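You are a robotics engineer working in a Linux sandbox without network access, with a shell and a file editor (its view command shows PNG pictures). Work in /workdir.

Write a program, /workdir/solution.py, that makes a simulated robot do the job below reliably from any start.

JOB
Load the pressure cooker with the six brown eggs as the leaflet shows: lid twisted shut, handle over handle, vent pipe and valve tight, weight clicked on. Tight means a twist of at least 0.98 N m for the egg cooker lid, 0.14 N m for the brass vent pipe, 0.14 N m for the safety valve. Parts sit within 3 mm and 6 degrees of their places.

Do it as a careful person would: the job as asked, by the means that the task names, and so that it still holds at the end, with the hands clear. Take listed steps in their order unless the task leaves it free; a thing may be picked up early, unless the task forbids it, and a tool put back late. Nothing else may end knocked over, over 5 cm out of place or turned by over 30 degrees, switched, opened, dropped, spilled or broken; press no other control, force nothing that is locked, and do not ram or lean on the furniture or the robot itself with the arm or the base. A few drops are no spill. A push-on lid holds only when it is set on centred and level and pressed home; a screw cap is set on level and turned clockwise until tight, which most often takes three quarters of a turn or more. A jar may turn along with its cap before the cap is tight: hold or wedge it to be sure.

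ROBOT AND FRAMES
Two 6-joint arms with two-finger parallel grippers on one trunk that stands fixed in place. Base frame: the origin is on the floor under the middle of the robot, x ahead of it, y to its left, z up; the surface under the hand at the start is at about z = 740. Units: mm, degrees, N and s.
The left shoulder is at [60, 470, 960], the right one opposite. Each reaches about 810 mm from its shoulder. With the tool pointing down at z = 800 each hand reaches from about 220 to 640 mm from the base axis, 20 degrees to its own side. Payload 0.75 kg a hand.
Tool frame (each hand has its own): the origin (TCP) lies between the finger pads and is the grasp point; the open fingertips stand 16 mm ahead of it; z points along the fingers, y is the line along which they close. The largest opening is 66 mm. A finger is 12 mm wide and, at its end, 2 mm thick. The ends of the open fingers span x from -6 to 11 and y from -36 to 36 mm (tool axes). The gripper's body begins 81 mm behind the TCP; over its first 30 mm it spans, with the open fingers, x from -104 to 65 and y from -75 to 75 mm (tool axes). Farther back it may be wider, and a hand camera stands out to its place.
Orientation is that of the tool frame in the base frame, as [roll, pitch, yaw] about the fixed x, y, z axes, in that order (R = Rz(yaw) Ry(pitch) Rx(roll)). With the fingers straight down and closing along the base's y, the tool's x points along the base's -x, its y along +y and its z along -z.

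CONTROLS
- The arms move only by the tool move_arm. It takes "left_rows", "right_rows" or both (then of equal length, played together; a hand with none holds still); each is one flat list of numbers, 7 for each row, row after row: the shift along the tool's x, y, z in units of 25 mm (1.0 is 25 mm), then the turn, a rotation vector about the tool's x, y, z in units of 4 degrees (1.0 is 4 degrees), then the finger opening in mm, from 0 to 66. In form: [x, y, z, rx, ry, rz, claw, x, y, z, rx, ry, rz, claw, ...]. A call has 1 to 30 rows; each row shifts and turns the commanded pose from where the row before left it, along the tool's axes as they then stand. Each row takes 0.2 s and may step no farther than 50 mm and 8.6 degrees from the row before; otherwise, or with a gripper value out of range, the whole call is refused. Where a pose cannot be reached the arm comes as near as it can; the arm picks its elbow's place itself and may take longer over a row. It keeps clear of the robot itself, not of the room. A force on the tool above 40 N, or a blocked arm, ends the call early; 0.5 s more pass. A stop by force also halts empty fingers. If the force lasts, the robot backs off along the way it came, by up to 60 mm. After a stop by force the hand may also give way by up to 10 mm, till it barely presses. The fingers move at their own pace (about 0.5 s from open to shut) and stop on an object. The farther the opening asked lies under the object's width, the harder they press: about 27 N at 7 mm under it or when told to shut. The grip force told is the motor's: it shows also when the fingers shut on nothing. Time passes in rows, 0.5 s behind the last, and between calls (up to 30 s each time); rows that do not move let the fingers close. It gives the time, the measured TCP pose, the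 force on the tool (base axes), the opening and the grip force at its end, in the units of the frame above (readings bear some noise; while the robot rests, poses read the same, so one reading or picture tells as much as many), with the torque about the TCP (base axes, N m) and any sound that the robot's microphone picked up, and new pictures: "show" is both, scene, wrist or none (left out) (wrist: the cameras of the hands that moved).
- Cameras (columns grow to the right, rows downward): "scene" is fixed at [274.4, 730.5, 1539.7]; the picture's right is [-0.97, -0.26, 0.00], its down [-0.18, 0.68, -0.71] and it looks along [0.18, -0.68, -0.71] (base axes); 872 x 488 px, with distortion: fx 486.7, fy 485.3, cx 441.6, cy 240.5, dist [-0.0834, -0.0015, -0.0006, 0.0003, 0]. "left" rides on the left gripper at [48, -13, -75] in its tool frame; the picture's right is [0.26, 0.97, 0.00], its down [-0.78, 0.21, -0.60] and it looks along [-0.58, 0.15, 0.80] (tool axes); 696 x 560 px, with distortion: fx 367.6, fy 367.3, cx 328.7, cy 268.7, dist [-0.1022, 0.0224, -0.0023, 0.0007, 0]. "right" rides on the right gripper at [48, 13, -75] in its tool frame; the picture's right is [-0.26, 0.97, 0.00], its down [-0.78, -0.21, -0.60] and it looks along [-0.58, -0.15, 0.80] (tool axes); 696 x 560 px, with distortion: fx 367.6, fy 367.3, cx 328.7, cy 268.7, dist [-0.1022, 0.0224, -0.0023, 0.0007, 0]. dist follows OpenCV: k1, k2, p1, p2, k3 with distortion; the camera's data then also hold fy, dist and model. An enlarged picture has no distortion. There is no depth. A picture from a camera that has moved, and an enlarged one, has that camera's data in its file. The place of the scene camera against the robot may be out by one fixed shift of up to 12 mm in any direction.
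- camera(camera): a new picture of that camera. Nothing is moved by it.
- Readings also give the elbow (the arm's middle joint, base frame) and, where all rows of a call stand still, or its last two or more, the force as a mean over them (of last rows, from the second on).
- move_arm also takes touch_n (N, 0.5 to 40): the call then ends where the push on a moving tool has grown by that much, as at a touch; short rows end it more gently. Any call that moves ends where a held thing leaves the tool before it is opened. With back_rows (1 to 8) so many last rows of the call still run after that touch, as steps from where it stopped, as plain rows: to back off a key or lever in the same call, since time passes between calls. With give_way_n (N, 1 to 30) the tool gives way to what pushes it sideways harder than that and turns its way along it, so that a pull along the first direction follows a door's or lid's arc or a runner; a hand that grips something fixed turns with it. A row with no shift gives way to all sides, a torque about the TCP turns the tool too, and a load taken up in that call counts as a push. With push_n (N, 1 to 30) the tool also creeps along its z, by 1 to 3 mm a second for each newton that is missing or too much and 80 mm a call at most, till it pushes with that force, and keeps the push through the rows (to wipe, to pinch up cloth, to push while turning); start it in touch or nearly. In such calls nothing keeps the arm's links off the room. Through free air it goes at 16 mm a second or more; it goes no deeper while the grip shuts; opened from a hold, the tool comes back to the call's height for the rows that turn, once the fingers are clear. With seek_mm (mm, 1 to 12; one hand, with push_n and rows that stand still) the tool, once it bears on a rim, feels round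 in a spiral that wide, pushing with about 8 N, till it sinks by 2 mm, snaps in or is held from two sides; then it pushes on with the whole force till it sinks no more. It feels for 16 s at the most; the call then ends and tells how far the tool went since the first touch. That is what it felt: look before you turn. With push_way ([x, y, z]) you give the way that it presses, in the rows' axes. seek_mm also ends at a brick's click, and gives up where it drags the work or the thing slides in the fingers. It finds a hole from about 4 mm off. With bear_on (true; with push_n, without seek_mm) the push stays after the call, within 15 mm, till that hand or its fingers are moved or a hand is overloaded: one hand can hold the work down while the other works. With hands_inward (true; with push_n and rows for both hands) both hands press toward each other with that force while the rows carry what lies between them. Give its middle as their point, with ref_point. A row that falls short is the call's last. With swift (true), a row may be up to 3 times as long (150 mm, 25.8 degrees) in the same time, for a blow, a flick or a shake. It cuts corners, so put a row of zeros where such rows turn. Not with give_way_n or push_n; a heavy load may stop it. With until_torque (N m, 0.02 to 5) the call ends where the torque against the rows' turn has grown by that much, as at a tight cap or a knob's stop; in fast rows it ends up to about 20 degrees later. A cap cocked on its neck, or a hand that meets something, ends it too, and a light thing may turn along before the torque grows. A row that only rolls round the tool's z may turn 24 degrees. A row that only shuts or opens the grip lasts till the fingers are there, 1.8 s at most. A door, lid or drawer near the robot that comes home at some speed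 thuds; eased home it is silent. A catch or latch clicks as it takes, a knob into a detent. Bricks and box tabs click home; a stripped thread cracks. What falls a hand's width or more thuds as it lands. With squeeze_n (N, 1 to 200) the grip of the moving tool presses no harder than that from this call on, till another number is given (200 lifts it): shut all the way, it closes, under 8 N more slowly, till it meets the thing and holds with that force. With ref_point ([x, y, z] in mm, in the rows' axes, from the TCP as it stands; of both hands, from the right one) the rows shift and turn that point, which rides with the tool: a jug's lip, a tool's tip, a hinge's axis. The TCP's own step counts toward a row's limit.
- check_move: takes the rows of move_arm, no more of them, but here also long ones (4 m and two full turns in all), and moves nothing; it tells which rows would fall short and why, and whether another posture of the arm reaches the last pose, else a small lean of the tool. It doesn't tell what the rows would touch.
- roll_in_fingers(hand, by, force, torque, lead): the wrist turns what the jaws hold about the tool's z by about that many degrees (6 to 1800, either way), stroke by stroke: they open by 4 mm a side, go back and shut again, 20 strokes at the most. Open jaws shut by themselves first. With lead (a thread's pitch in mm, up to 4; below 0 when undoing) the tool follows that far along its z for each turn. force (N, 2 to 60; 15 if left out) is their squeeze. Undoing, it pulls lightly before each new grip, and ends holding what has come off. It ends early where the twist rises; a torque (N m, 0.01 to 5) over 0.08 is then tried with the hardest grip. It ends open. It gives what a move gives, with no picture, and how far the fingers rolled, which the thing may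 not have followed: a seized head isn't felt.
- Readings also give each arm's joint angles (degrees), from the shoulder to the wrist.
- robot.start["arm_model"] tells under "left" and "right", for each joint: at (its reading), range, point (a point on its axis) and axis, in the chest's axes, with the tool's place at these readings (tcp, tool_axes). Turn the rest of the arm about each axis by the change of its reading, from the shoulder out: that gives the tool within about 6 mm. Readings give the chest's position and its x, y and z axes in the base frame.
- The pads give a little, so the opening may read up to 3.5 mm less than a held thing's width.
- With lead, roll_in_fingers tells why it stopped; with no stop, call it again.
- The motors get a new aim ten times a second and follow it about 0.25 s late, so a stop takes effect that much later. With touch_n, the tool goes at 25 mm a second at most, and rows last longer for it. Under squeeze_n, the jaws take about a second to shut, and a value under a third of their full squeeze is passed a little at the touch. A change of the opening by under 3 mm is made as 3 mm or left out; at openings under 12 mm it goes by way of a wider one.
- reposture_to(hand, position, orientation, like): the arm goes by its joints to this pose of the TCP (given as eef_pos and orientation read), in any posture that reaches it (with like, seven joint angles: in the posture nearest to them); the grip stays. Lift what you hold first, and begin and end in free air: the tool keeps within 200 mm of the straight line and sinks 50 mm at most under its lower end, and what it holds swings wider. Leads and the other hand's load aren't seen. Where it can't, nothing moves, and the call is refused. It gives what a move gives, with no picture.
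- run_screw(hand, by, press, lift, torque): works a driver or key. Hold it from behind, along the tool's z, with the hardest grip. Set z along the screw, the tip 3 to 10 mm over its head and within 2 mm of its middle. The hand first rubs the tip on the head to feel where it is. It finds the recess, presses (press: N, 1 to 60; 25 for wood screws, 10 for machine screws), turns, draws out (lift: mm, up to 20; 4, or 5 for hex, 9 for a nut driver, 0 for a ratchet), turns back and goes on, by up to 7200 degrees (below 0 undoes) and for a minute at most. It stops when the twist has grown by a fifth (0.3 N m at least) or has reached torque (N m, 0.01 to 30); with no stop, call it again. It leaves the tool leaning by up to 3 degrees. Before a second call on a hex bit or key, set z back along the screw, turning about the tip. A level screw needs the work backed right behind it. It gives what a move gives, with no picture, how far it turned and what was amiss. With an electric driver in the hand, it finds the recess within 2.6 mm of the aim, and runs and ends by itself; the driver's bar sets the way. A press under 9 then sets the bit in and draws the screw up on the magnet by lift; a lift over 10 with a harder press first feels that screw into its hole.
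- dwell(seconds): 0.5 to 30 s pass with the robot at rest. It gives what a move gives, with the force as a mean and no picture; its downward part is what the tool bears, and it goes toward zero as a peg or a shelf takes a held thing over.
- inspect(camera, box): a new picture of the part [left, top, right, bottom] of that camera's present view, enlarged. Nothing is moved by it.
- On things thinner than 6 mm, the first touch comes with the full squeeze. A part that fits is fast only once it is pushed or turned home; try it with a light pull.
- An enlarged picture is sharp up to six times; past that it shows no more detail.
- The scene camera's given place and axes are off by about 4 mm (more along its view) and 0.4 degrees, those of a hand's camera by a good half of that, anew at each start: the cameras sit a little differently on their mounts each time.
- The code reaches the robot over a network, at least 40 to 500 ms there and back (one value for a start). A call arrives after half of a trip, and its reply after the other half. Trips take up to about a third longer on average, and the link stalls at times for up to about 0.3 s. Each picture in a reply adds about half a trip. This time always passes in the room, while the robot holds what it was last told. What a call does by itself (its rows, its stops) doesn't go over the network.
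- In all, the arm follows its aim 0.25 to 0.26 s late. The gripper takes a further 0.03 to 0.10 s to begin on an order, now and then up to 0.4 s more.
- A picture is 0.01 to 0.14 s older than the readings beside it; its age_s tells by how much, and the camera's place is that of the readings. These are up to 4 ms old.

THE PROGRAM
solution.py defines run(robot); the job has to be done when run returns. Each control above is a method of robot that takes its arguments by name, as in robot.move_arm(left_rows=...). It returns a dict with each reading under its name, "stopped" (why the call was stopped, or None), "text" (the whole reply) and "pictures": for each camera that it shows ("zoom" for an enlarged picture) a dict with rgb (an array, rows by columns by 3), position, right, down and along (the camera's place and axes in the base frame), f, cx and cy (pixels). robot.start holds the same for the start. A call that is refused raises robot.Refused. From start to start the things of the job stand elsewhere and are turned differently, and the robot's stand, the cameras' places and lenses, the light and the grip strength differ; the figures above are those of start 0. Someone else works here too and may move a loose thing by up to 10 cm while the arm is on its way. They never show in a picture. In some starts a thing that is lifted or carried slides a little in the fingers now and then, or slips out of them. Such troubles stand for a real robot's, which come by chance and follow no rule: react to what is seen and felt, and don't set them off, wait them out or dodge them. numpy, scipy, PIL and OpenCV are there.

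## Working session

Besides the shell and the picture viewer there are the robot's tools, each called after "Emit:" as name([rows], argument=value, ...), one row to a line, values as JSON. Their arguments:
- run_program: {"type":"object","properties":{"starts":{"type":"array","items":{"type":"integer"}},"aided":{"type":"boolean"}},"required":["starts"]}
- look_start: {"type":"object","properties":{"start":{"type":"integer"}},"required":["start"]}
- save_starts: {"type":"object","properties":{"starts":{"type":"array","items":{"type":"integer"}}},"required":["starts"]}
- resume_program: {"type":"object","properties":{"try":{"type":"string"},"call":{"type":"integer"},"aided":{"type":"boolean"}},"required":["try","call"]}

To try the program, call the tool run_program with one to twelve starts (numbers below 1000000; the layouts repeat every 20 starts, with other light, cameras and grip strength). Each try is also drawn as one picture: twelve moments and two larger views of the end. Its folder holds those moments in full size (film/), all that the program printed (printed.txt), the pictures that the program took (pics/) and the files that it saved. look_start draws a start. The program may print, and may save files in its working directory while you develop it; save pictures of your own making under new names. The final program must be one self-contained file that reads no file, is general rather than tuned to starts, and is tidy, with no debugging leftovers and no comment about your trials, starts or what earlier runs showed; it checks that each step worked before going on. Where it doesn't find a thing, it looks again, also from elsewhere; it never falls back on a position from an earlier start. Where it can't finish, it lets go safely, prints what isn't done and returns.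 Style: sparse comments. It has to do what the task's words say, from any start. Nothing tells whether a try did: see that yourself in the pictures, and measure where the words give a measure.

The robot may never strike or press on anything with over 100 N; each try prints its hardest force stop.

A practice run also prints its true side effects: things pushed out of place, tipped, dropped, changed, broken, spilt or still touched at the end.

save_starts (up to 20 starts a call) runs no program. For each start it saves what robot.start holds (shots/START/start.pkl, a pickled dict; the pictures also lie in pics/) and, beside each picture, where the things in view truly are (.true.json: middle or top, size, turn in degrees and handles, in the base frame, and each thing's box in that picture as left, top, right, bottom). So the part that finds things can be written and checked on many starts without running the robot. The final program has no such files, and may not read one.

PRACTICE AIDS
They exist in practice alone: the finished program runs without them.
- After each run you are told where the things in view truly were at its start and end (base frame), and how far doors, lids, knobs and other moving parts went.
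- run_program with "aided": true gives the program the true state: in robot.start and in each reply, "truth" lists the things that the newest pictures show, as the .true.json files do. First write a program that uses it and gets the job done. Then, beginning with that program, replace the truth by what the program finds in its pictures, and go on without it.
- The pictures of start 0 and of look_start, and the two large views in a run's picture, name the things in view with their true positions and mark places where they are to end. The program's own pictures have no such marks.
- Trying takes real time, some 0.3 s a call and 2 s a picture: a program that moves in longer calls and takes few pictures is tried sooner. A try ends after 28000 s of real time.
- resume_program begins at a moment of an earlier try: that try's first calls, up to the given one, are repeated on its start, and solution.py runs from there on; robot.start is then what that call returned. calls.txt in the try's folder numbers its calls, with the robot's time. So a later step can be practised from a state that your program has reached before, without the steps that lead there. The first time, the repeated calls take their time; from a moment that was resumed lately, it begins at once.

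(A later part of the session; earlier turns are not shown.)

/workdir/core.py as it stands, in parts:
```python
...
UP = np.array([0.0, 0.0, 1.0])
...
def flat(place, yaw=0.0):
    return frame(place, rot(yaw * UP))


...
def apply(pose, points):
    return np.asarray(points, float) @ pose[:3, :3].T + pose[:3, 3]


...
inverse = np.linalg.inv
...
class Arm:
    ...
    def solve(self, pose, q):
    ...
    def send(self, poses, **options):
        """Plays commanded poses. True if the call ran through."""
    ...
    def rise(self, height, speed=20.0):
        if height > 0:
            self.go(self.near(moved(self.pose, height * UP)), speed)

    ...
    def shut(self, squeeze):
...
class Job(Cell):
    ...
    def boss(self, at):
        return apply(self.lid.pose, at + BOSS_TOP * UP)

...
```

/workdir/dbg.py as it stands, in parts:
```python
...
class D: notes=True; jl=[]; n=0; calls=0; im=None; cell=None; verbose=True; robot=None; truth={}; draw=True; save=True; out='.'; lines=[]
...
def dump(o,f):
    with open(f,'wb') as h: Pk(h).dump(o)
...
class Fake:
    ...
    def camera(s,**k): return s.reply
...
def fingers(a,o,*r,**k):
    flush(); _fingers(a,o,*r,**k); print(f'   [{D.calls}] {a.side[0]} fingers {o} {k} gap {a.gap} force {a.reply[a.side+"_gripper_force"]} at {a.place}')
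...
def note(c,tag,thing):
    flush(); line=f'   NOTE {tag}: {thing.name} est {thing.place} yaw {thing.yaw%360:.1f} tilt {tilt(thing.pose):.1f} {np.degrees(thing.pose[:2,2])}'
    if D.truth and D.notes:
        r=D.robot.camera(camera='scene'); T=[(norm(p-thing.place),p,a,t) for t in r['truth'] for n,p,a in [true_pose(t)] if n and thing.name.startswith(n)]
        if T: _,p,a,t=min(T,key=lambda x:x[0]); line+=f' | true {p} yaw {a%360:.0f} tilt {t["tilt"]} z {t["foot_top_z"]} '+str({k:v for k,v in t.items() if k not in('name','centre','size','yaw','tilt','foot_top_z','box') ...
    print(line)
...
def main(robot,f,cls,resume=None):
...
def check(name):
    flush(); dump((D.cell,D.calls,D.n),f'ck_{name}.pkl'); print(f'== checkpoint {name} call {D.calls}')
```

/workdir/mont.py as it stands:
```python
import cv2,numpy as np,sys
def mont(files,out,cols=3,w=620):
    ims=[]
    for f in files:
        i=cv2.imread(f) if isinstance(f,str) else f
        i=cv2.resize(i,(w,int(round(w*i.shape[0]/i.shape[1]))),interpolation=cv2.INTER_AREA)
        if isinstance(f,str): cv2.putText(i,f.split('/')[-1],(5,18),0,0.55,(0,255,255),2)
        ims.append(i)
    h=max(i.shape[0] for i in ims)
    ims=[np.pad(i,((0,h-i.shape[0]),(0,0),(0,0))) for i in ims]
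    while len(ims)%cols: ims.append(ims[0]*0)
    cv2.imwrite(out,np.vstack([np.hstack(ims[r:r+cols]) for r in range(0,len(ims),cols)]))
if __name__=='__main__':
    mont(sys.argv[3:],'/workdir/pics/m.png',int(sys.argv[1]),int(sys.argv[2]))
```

View /workdir/pics/m.png

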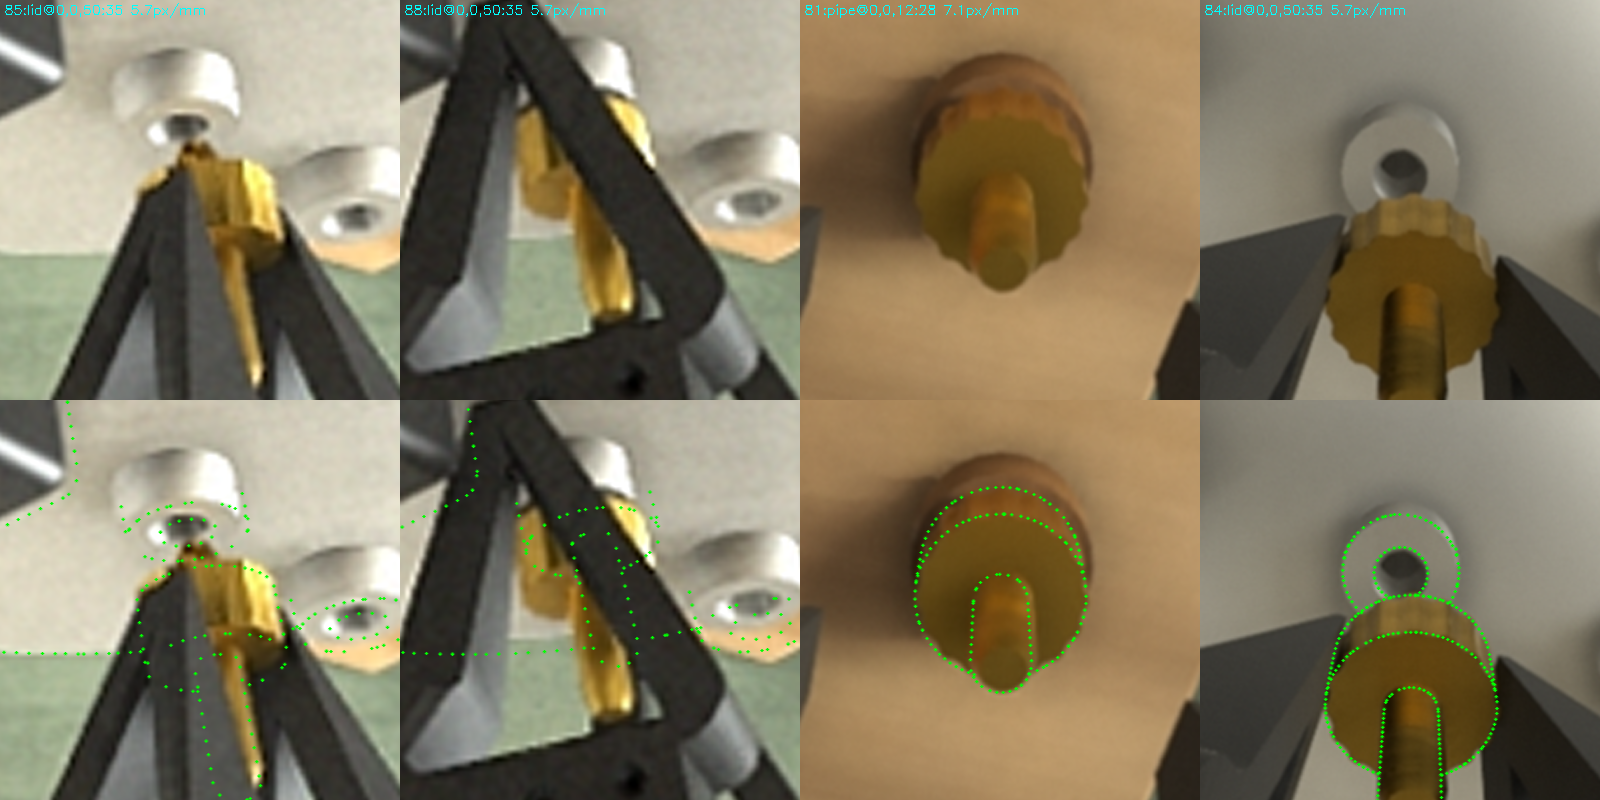

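View /workdir/runs/027_start26/film.png

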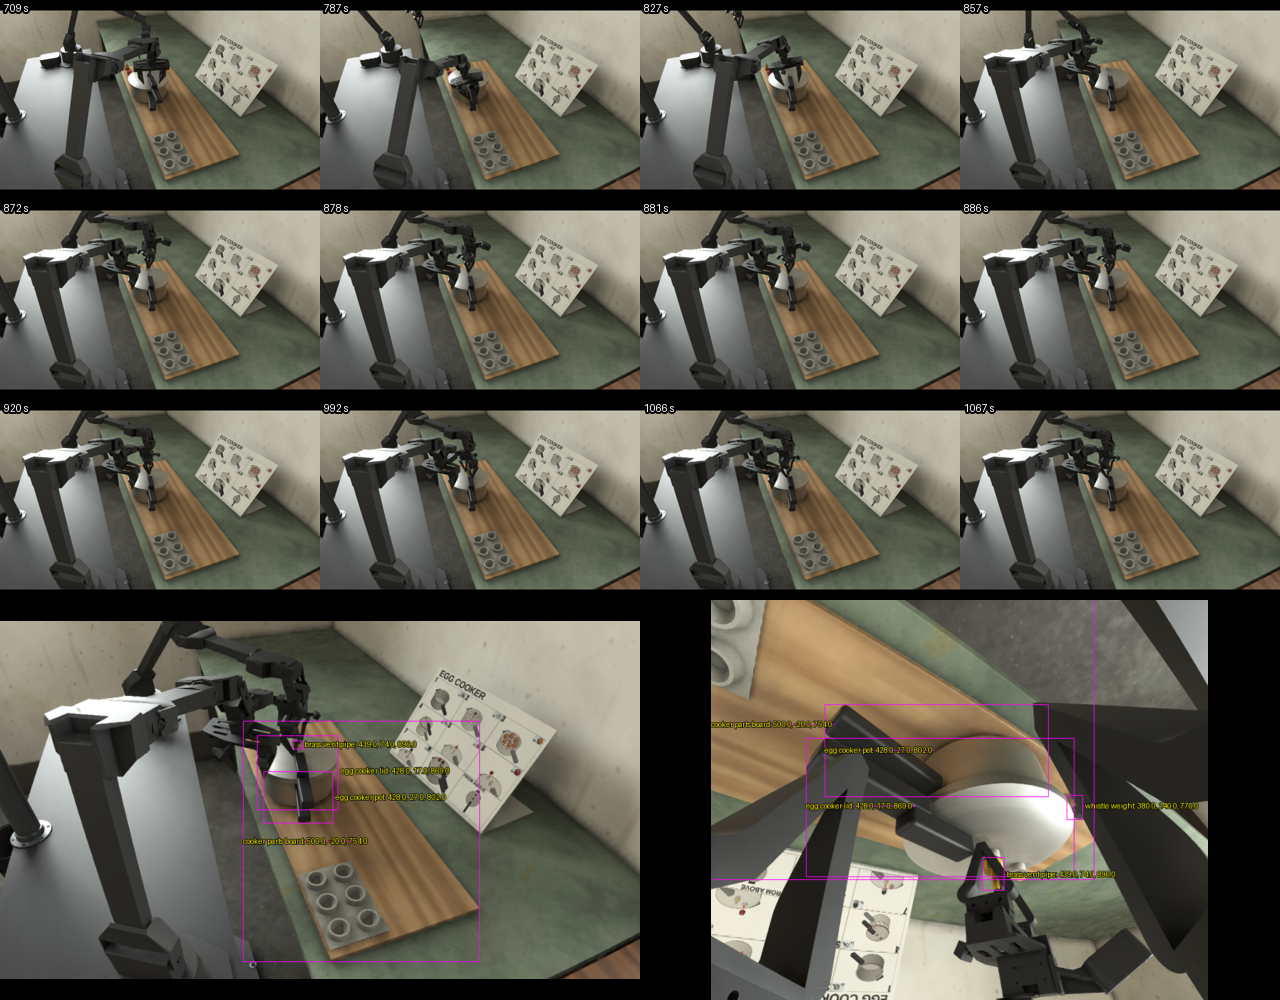

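```bash
cd /workdir && ls pics start0/pics shots | head -80; tail -12 runs/027_start26/calls.txt | cut -c1-200; cat start0/pics/000_scene*.json | head -c 3000
```

```text
pics:
leaf.png
look001.jpg
look002.jpg
m.png
ov0.png
ov1.png

shots:
0
1
10
11
12
13
14
15
16
17
18
19
2
3
4
5
6
7
8
9

start0/pics:
000_left.json
000_left.png
000_right.json
000_right.png
000_scene.json
000_scene.png
554 883.5 s camera
555 885.2 s move_arm
556 885.8 s camera
557 886.7 s camera
558 887.7 s camera
559 919.4 s roll_in_fingers
560 919.9 s camera
561 991.7 s roll_in_fingers
562 992.3 s camera
563 1065.6 s roll_in_fingers
564 1066.1 s camera
565 1067.0 s camera
{"position": [274.4, 730.5, 1539.7], "right": [-0.9665, -0.2568, 0.0], "down": [-0.1819, 0.6847, -0.7057], "along": [0.1812, -0.6821, -0.7085], "f": 486.7, "cx": 441.6, "cy": 240.5, "fy": 485.3, "dist": [-0.0834, -0.0015, -0.0006, 0.0003, 0], "model": "radial", "age_s": 0.034}
```

```bash
cd /workdir && cat >> dbg.py <<'EOF'
def zoom(c,arm,place,half,name):
    r=D.robot.r.camera(camera=arm.side)['pictures'][arm.side] if not hasattr(D,'cam'+arm.side) else getattr(D,'cam'+arm.side)
    if not hasattr(D,'cam'+arm.side): D.calls+=1; setattr(D,'cam'+arm.side,r)
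    p=apply(inverse(arm.camera),place); K=np.array([[r['f'],0,r['cx']],[0,r['fy'],r['cy']],[0,0,1]])
    u,v=cv2.projectPoints(p[None],np.zeros(3),np.zeros(3),K,np.array(r['dist'],float))[0].ravel(); h=half*r['f']/p[2]
    box=[int(max(0,u-h)),int(max(0,v-h)),int(min(695,u+h)),int(min(559,v+h))]
    z=D.robot.inspect(camera=arm.side,box=box); pic=z['pictures']['zoom']
    cv2.imwrite(f'zoom_{name}.png',pic['rgb'][:,:,::-1]); dump((c,arm.side,z),f'zoom_{name}.pkl')
EOF
cat > solution.py <<'EOF'
import sys; sys.path.insert(0,'/workdir')
from dbg import *
def roll(a,deg,rows=1,**k):
    ok=a.send([a.command@flat([0,0,0],deg*(i+1)/rows) for i in range(rows)],**k)
    cmd=a.solve(a.command,a.q)
    print(f'[{D.calls}] roll {deg} q5 {a.q[5]:.1f} lag5 {cmd[5]-a.q[5]:.2f} M {a.moment.round(2).tolist()} F {a.force} gap {a.gap} grip {a.reply["left_gripper_force"]} at {a.place} t {a.reply["clock"]}')
    return ok
def job(c):
    a=c.left; top=c.boss(np.zeros(3)); a.load=None
    print(a.limits,a.q)
    zoom(c,c.right,top+8*UP,35,'0')
    a.fingers(0,2,squeeze_n=12)
    n=0
    for stroke in range(3):
        high=0
        while a.q[5]>-145 and high<4:
            roll(a,20,2); n+=1; high+=abs(a.moment[2])>0.2
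            if n%5==0: c.note('turn',c.pipe)
        c.note('stroke end',c.pipe)
        a.fingers(36,2)
        roll(a,-(160-a.q[5]),14)
        zoom(c,c.right,top+8*UP,35,f's{stroke}')
        a.shut(12)
        if high>=4: break
    check('pipetight')
    for sq in (8,16,24,200):
        a.shut(sq)
        for _ in range(3): roll(a,10,2)
        c.note(f'sq {sq}',c.pipe)
    a.fingers(36,2); a.rise(80); zoom(c,c.right,top+8*UP,45,'end')
def run(robot): main(robot,job,Job,'/workdir/runs/027_start26/ck_pipein.pkl')
EOF
```

```text
(no output)
```

Emit:
resume_program(try="027_start26", call=558, aided=true)

```text
start 26: the program ran to its end; ended at 1029 s after 98 calls; force stops 0; side effects: none; picture: runs/028_start26/film.png
truly, at the start (base frame, mm): egg rack middle [570.0, -275.0, 797.0], turned -90.0 degrees; brown egg middle [433.0, -270.0, 785.0], turned -90.0 degrees; brown egg middle [433.0, -335.0, 785.0], turned -90.0 degrees; brown egg middle [433.0, -400.0, 785.0], turned -90.0 degrees; brown egg middle [371.0, -270.0, 785.0], turned -90.0 degrees; brown egg middle [371.0, -335.0, 785.0], turned -90.0 degrees; brown egg middle [371.0, -400.0, 785.0], turned -90.0 degrees; egg cooker lid middle [502.0, 237.0, 779.0], turned -55.0 degrees; brass vent pipe middle [380.0, 370.0, 777.0], turned -90.0 degrees; safety valve middle [380.0, 305.0, 768.0], turned -90.0 degrees; whistle weight middle [380.0, 240.0, 770.0], turned -90.0 degrees; egg cooker pot middle [508.0, -51.0, 802.0], turned -50.0 degrees; cooker parts board middle [500.0, -20.0, 754.0], turned -90.0 degrees
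truly, at the end (base frame, mm): egg cooker lid middle [427.0, 18.0, 869.0], turned -11.0 degrees; brass vent pipe middle [438.0, 75.0, 894.0], turned 38.0 degrees; whistle weight middle [380.0, 240.0, 770.0], turned -90.0 degrees; egg cooker pot middle [427.0, 28.0, 802.0], turned -13.0 degrees; cooker parts board middle [500.0, -20.0, 754.0], turned -90.0 degrees
calls 656 looks 87 cpu 1 wall 296
```

```bash
cd /workdir; grep -v "^ *\[[0-9]*\] l fingers 0 {} " runs/028_start26/log.txt | cut -c1-200; cd runs/028_start26; python3 ../../mont.py 3 520 zoom_*.png; ls zoom*png
```

```text
[[-175.  175.]
 [-104.   70.]
 [   2.  178.]
 [-175.  175.]
 [-105.  126.]
 [-175.  175.]] [45.5 44.5 51.2  1.  85.6 39.3]
   [560] inspect {'camera': 'right', 'box': [354, 334, 439, 418]} | None | 6.37 times; it has an f, cx and cy of its own
   [561] l fingers 0 {'squeeze_n': 12} gap 23.0 force 14.2 at [443.2  73.2 903.4]
[562] roll 20 q5 19.9 lag5 -0.34 M [0.13, 0.14, 0.1] F [ 6.  -4.8  8.5] gap 23.0 grip 14.1 at [443.1  72.7 903.2] t 892.6
[563] roll 20 q5 -0.0 lag5 -0.41 M [0.08, 0.15, 0.1] F [ 6.7 -6.8  9. ] gap 23.0 grip 14.4 at [442.7  72.3 903. ] t 894.2
[564] roll 20 q5 -20.0 lag5 -0.44 M [-0.09, -0.17, 0.1] F [-6.   4.3  2.6] gap 23.0 grip 14.8 at [442.2  72.  903. ] t 895.6
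[565] roll 20 q5 -39.9 lag5 -0.46 M [-0.06, -0.22, 0.11] F [-4.6  4.3  3. ] gap 23.0 grip 14.4 at [441.4  71.8 902.7] t 897.0
[566] roll 20 q5 -60.0 lag5 -0.39 M [-0.02, 0.0, 0.09] F [ 3.  -3.2  8.6] gap 23.0 grip 14.4 at [441.   71.6 902.5] t 898.4
   NOTE turn: vent pipe est [441.5  72.5 881.6] yaw 257.0 tilt 1.5 [-0.5 -1.4] | true [439.  74. 883.] yaw 0 tilt 0 z [875.0, 917.0] 
[568] roll 20 q5 -79.8 lag5 -0.60 M [-0.09, -0.07, 0.09] F [ 1.2 -3.4  9.3] gap 23.0 grip 14.1 at [440.7  71.8 902.4] t 900.5
[569] roll 20 q5 -99.9 lag5 -0.53 M [-0.14, -0.13, 0.1] F [-5.4  6.   4.1] gap 23.0 grip 14.2 at [440.3  72.1 902.4] t 902.0
[570] roll 20 q5 -119.8 lag5 -0.56 M [-0.25, -0.04, 0.1] F [-8.5  9.3  1.3] gap 23.0 grip 14.1 at [440.   72.4 902.5] t 903.5
[571] roll 20 q5 -139.9 lag5 -0.55 M [-0.15, -0.1, 0.11] F [-10.6  10.5   2.1] gap 23.0 grip 15.1 at [440.   72.9 902.3] t 904.9
[572] roll 20 q5 -159.8 lag5 -0.61 M [-0.03, -0.01, 0.1] F [-0.5  0.5  8.7] gap 23.0 grip 13.8 at [440.4  73.4 902. ] t 906.5
   NOTE turn: vent pipe est [441.3  73.1 881.1] yaw 157.2 tilt 1.3 [-1.3  0.2] | true [439.  74. 883.] yaw 0 tilt 0 z [875.0, 917.0] 
   NOTE stroke end: vent pipe est [441.3  73.1 881.1] yaw 157.2 tilt 1.3 [-1.3  0.2] | true [439.  74. 883.] yaw 0 tilt 0 z [875.0, 917.0] 
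   [575] l fingers 36 {} gap 36.0 force 0.0 at [440.5  73.7 902.1]
[576] roll -319.99454873034415 q5 158.9 lag5 0.64 M [-0.08, -0.03, -0.01] F [-0.7  1.  -0.4] gap 36.0 grip 0.0 at [441.3  72.5 897.2] t 914.2
   [577] inspect {'camera': 'right', 'box': [354, 334, 439, 418]} | None | 6.37 times; it has an f, cx and cy of its own
   [578] l fingers 0 {'squeeze_n': 12} gap 22.7 force 10.1 at [441.7  73.2 897.2]
[580] roll 20 q5 140.2 lag5 -0.59 M [0.13, 0.04, 0.08] F [ 2.4 -2.4  1.5] gap 22.7 grip 9.8 at [441.8  73.2 897.1] t 920.3
[581] roll 20 q5 120.2 lag5 -0.61 M [0.12, 0.07, 0.09] F [ 3.2 -3.5  1.9] gap 22.7 grip 10.7 at [442.   73.2 897.1] t 921.8
[582] roll 20 q5 100.2 lag5 -0.59 M [0.08, 0.09, 0.09] F [ 7.8 -7.   4. ] gap 22.7 grip 9.5 at [442.1  73.2 896.9] t 923.3
[583] roll 20 q5 80.0 lag5 -0.47 M [-0.06, -0.19, 0.06] F [0.7 0.5 0. ] gap 22.7 grip 9.7 at [442.2  73.2 896.9] t 924.8
[584] roll 20 q5 60.2 lag5 -0.60 M [-0.11, -0.09, 0.09] F [-6.8  6.8  0.2] gap 22.7 grip 10.0 at [442.2  73.1 896.9] t 926.2
   NOTE turn: vent pipe est [441.2  73.1 876. ] yaw 17.3 tilt 1.5 [ 1.5 -0.1] | true [439.  74. 883.] yaw 0 tilt 0 z [875.0, 917.0] 
[586] roll 20 q5 40.2 lag5 -0.66 M [-0.14, -0.1, 0.13] F [-7.9  7.3  0.1] gap 22.7 grip 9.6 at [442.2  73.  896.9] t 928.4
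[587] roll 20 q5 20.1 lag5 -0.48 M [-0.01, -0.16, 0.12] F [-5.4  5.7  0.2] gap 22.7 grip 9.9 at [442.1  72.7 896.8] t 929.8
[588] roll 20 q5 -0.0 lag5 -0.38 M [-0.07, -0.16, 0.1] F [-9.   9.2  0.1] gap 22.7 grip 9.9 at [442.   72.6 896.8] t 931.3
[589] roll 20 q5 -19.9 lag5 -0.56 M [0.16, 0.04, 0.15] F [ 8.2 -8.2  6. ] gap 22.7 grip 9.1 at [441.8  72.5 896.4] t 932.8
[590] roll 20 q5 -40.1 lag5 -0.35 M [-0.08, -0.08, 0.05] F [-0.9 -0.3  1.1] gap 22.7 grip 9.3 at [441.6  72.5 896.3] t 934.3
   NOTE turn: vent pipe est [441.6  73.7 875.4] yaw 277.0 tilt 1.9 [ 0.1 -1.9] | true [439.  74. 882.] yaw 0 tilt 0 z [874.0, 916.0] 
[592] roll 20 q5 -60.0 lag5 -0.45 M [-0.01, -0.21, 0.12] F [-3.6  4.7  0.3] gap 22.7 grip 9.2 at [441.4  72.6 896.4] t 936.5
[593] roll 20 q5 -80.0 lag5 -0.43 M [-0.03, -0.2, 0.13] F [-0.5  1.6  0.4] gap 22.7 grip 9.7 at [441.3  72.6 896.2] t 937.9
[594] roll 20 q5 -99.9 lag5 -0.53 M [-0.14, -0.12, 0.09] F [ 1. -1.  0.] gap 22.7 grip 10.0 at [441.3  72.7 896.2] t 939.5
[595] roll 20 q5 -119.9 lag5 -0.48 M [0.05, 0.08, 0.11] F [ 4.4 -5.3  3.9] gap 22.7 grip 10.0 at [441.3  72.5 896.3] t 940.9
[596] roll 20 q5 -139.9 lag5 -0.48 M [0.11, 0.06, 0.08] F [ 5.5 -5.9  4. ] gap 22.7 grip 9.9 at [441.4  72.6 896.2] t 942.3
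   NOTE turn: vent pipe est [442.3  72.6 875.2] yaw 177.1 tilt 1.5 [-1.4 -0.4] | true [439.  74. 882.] yaw 0 tilt 0 z [874.0, 916.0] 
[598] roll 20 q5 -159.6 lag5 -0.79 M [0.12, 0.09, 0.11] F [ 7.4 -7.9  4.6] gap 22.7 grip 10.0 at [441.4  72.8 896.1] t 944.5
   NOTE stroke end: vent pipe est [442.2  72.5 875.1] yaw 157.4 tilt 1.3 [-1.3  0.1] | true [439.  74. 882.] yaw 0 tilt 0 z [874.0, 916.0] 
   [600] l fingers 36 {} gap 35.6 force 0.0 at [441.6  73.  896.2]
[601] roll -319.7184740690119 q5 158.5 lag5 0.80 M [0.05, 0.03, -0.05] F [ 6.  -5.5  1.6] gap 35.6 grip 0.0 at [441.4  72.1 896.3] t 951.0
   [602] inspect {'camera': 'right', 'box': [354, 334, 439, 418]} | None | 6.37 times; it has an f, cx and cy of its own
   [603] l fingers 0 {'squeeze_n': 12} gap 23.0 force 9.4 at [441.2  73.3 896.1]
[605] roll 20 q5 140.2 lag5 -0.91 M [0.07, 0.03, 0.09] F [-0.4  1.3  0.5] gap 23.0 grip 9.4 at [441.4  73.3 896. ] t 956.9
[606] roll 20 q5 120.1 lag5 -0.79 M [0.03, 0.01, 0.11] F [0.4 1.1 0.6] gap 23.0 grip 9.6 at [441.6  73.3 896. ] t 958.3
[607] roll 20 q5 100.0 lag5 -0.73 M [0.06, 0.03, 0.1] F [-0.5  1.   0.7] gap 23.0 grip 9.6 at [441.8  73.1 895.9] t 959.8
[608] roll 20 q5 80.1 lag5 -0.83 M [0.09, 0.01, 0.1] F [0.6 1.3 2.9] gap 23.0 grip 9.2 at [442.1  72.9 895.8] t 961.2
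   NOTE turn: vent pipe est [441.2  72.6 874.8] yaw 37.2 tilt 1.3 [1.3 0.2] | true [439.  74. 882.] yaw 0 tilt 0 z [874.0, 916.0] 
[610] roll 20 q5 59.7 lag5 -0.36 M [-0.04, -0.17, 0.11] F [0.9 0.6 1.2] gap 23.0 grip 9.3 at [442.1  72.8 895.7] t 963.4
[611] roll 20 q5 39.6 lag5 -0.35 M [-0.03, -0.18, 0.08] F [-5.6  4.4  0.2] gap 23.0 grip 9.6 at [442.1  72.6 895.7] t 964.9
[612] roll 20 q5 19.9 lag5 -0.62 M [-0.04, -0.19, 0.1] F [-4.8  5.8  0.1] gap 23.0 grip 10.5 at [442.2  72.4 895.7] t 966.3
[613] roll 20 q5 -0.2 lag5 -0.53 M [0.11, -0.01, 0.14] F [ 6.5 -7.6  3.4] gap 23.0 grip 9.6 at [442.1  72.2 895.4] t 967.8
[614] roll 20 q5 -20.1 lag5 -0.57 M [0.09, 0.06, 0.09] F [  9.2 -10.7   4.9] gap 23.0 grip 9.6 at [442.   72.1 895.4] t 969.2
   NOTE turn: vent pipe est [441.6  73.3 874.4] yaw 297.0 tilt 2.1 [ 0.7 -2. ] | true [439.  74. 881.] yaw 0 tilt 0 z [873.0, 915.0] 
[616] roll 20 q5 -40.3 lag5 -0.40 M [-0.15, -0.18, 0.12] F [-3.2  1.7 -0.8] gap 23.0 grip 9.7 at [441.6  72.1 895.5] t 971.5
[617] roll 20 q5 -60.0 lag5 -0.68 M [-0.16, -0.13, 0.09] F [-6.9  7.   0.9] gap 23.0 grip 9.8 at [441.4  72.2 895.3] t 972.9
[618] roll 20 q5 -80.3 lag5 -0.37 M [-0.07, -0.11, 0.12] F [ 2.6 -3.4  1.5] gap 23.0 grip 9.9 at [441.4  72.2 895.2] t 974.4
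[619] roll 20 q5 -100.0 lag5 -0.66 M [-0.06, -0.1, 0.08] F [ 3.3 -3.6  1.7] gap 23.0 grip 9.4 at [441.2  72.3 895.1] t 975.8
[620] roll 20 q5 -120.1 lag5 -0.64 M [-0.09, -0.03, 0.12] F [0.3 0.8 0.3] gap 23.0 grip 9.5 at [441.1  72.5 895.1] t 977.2
   NOTE turn: vent pipe est [441.9  72.9 874.2] yaw 197.0 tilt 1.6 [-1.1 -1.1] | true [439.  74. 881.] yaw 0 tilt 0 z [873.0, 915.0] 
[622] roll 20 q5 -140.0 lag5 -0.70 M [-0.08, -0.06, 0.05] F [-6.9  6.3  0.4] gap 23.0 grip 9.9 at [440.9  72.7 895.1] t 979.4
[623] roll 20 q5 -159.9 lag5 -0.78 M [0.02, -0.02, 0.11] F [-6.2  5.6 -0.5] gap 23.0 grip 10.1 at [441.   72.9 895. ] t 980.8
   NOTE stroke end: vent pipe est [441.7  72.7 874.1] yaw 157.1 tilt 1.0 [-1.  -0.2] | true [439.  74. 881.] yaw 0 tilt 0 z [873.0, 915.0] 
   [625] l fingers 36 {} gap 36.2 force 0.1 at [441.3  73.2 895. ]
[626] roll -320.1085669683988 q5 158.7 lag5 0.71 M [-0.06, -0.06, -0.08] F [-3.3  4.7 -1.6] gap 36.2 grip 0.1 at [440.3  73.1 894.4] t 987.6
   [627] inspect {'camera': 'right', 'box': [354, 334, 439, 418]} | None | 6.37 times; it has an f, cx and cy of its own
   [628] l fingers 0 {'squeeze_n': 12} gap 23.0 force 10.2 at [441.6  72.6 893.6]
== checkpoint pipetight call 629
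   [630] l fingers 0 {'squeeze_n': 8} gap 23.0 force 9.7 at [441.6  72.6 893.7]
[632] roll 10 q5 150.1 lag5 -0.68 M [0.12, -0.01, 0.1] F [  9.1 -10.1   3.2] gap 23.0 grip 9.5 at [441.6  72.7 893.6] t 996.3
[633] roll 10 q5 139.9 lag5 -0.48 M [0.07, 0.07, 0.08] F [ 6.2 -5.   1.2] gap 22.7 grip 8.8 at [441.4  73.6 893.6] t 997.7
[634] roll 10 q5 129.8 lag5 -0.40 M [-0.02, -0.05, 0.1] F [-2.6  3.1  0.6] gap 22.7 grip 8.6 at [441.5  73.6 893.7] t 999.2
   NOTE sq 8: vent pipe est [441.2  72.9 872.8] yaw 87.0 tilt 0.9 [0.4 0.8] | true [439.  74. 881.] yaw 0 tilt 0 z [873.0, 915.0] 
   [636] l fingers 0 {'squeeze_n': 16} gap 22.5 force 15.8 at [441.5  73.6 893.7]
[638] roll 10 q5 119.9 lag5 -0.51 M [0.09, 0.0, 0.11] F [-1.7  1.1  0.8] gap 22.5 grip 15.7 at [441.6  73.6 893.6] t 1004.4
[639] roll 10 q5 109.8 lag5 -0.39 M [0.07, 0.02, 0.09] F [ 6.5 -5.6  1.6] gap 22.5 grip 16.1 at [441.9  73.6 893.6] t 1005.9
[640] roll 10 q5 99.9 lag5 -0.46 M [0.05, -0.08, 0.08] F [ 7.  -6.7  1.4] gap 22.5 grip 15.7 at [442.1  73.6 893.5] t 1007.3
   NOTE sq 16: vent pipe est [441.4  73.1 872.6] yaw 57.0 tilt 1.1 [1.  0.6] | true [439.  74. 881.] yaw 0 tilt 0 z [873.0, 915.0] 
   [642] l fingers 0 {'squeeze_n': 24} gap 22.3 force 19.7 at [441.6  74.1 893.6]
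[644] roll 10 q5 89.7 lag5 -0.33 M [0.13, -0.06, 0.07] F [-2.1  2.5 -0.7] gap 22.3 grip 19.3 at [441.7  74.  893.6] t 1012.8
[645] roll 10 q5 79.8 lag5 -0.44 M [0.12, -0.06, 0.11] F [-2.9  3.3  0. ] gap 22.3 grip 19.6 at [441.8  73.9 893.6] t 1014.3
[646] roll 10 q5 70.0 lag5 -0.63 M [0.06, -0.01, 0.11] F [ 3.9 -3.3 -0.2] gap 22.3 grip 19.2 at [441.9  73.8 893.5] t 1015.7
   NOTE sq 24: vent pipe est [440.9  73.8 872.6] yaw 27.2 tilt 1.6 [ 1.6 -0.1] | true [438.  75. 881.] yaw 0 tilt 0 z [873.0, 915.0] 
   [648] l fingers 0 {'squeeze_n': 200} gap 22.1 force 32.1 at [441.9  73.8 893.5]
[650] roll 10 q5 60.1 lag5 -0.66 M [0.11, -0.01, 0.09] F [ 5.2 -5.   2.4] gap 22.1 grip 32.4 at [442.   73.6 893.4] t 1020.6
[651] roll 10 q5 49.9 lag5 -0.45 M [0.0, -0.22, 0.06] F [-3.3  2.8 -0.5] gap 22.1 grip 32.3 at [442.   73.5 893.4] t 1022.0
[652] roll 10 q5 39.7 lag5 -0.26 M [0.13, -0.09, 0.07] F [-1.7  0.9  0. ] gap 22.1 grip 32.3 at [442.   73.3 893.4] t 1023.5
   NOTE sq 200: vent pipe est [441.   73.7 872.5] yaw 356.8 tilt 1.8 [ 1.6 -0.8] | true [438.  75. 881.] yaw 0 tilt 0 z [873.0, 915.0] 
   [654] l fingers 36 {} gap 36.2 force 0.0 at [441.5  73.8 893.5]
   [655] l n5 at [442.3  72.7 974.2] lag [-0.8  1.1 -0.7  0.1  0.3 -0.1] F [-10.9  10.4  -2.9] M [-0.05, -0.04, 0.08] gap 36.2
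   [656] inspect {'camera': 'right', 'box': [342, 322, 451, 430]} | None | 4.95 times; it has an f, cx and cy of its own
calls 656 looks 87 cpu 1 wall 296
zoom_0.png
zoom_end.png
zoom_s0.png
zoom_s1.png
zoom_s2.png
```

View /workdir/pics/m.png

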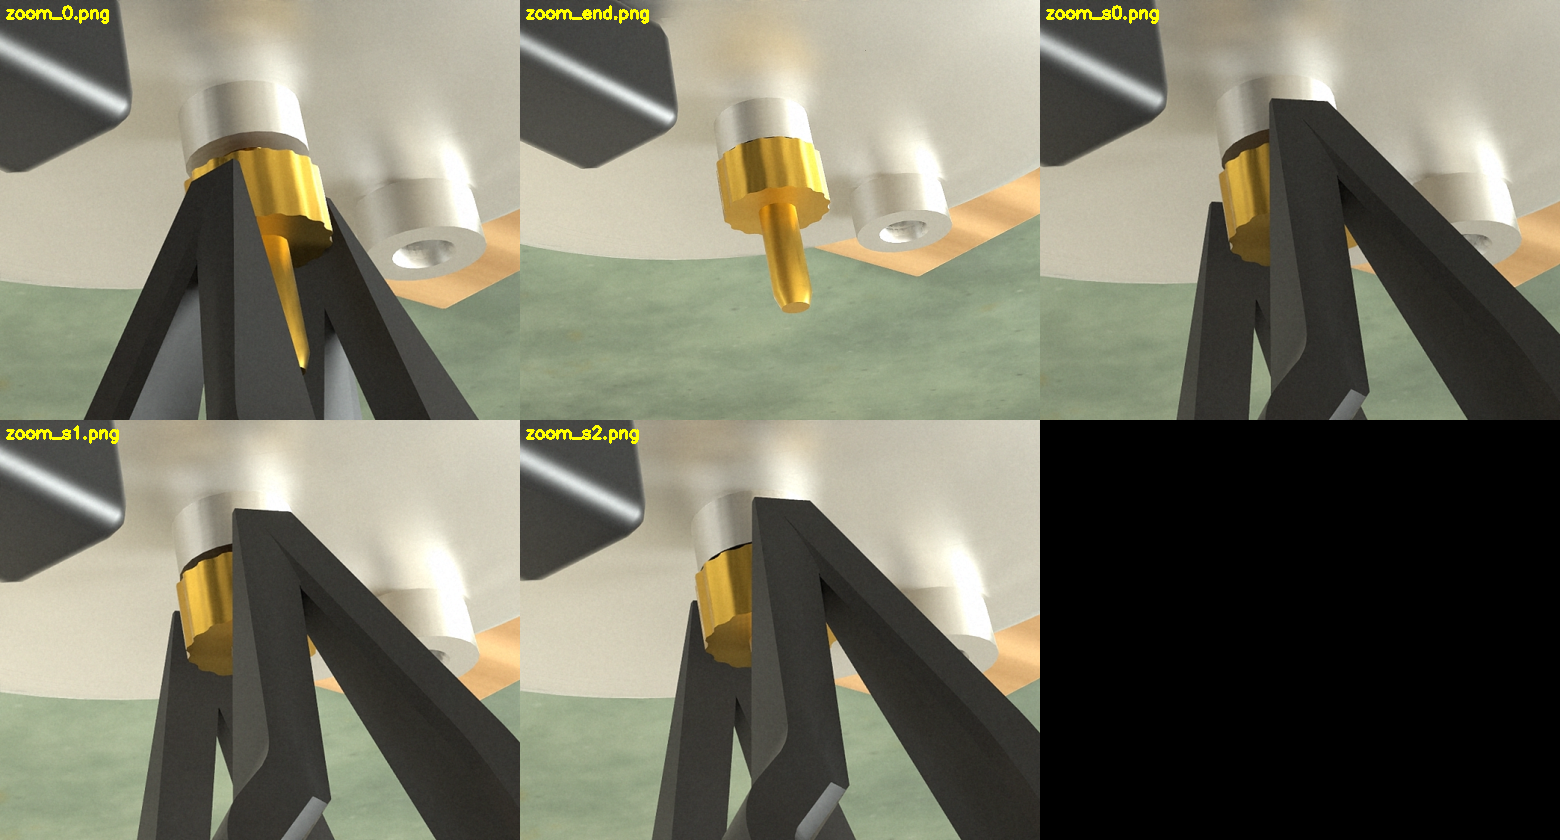

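```bash
cd /workdir
python3 crop.py 027_start26 79:lid@0,0,10:130 83:lid@0,0,10:130 78:lid@40,0,10:140 87:lid@0,0,30:80 >/dev/null; python3 - <<'EOF'
import cv2
im=cv2.imread('/workdir/pics/m.png'); print(im.shape)
EOF
```

```text
(800, 1600, 3)
```

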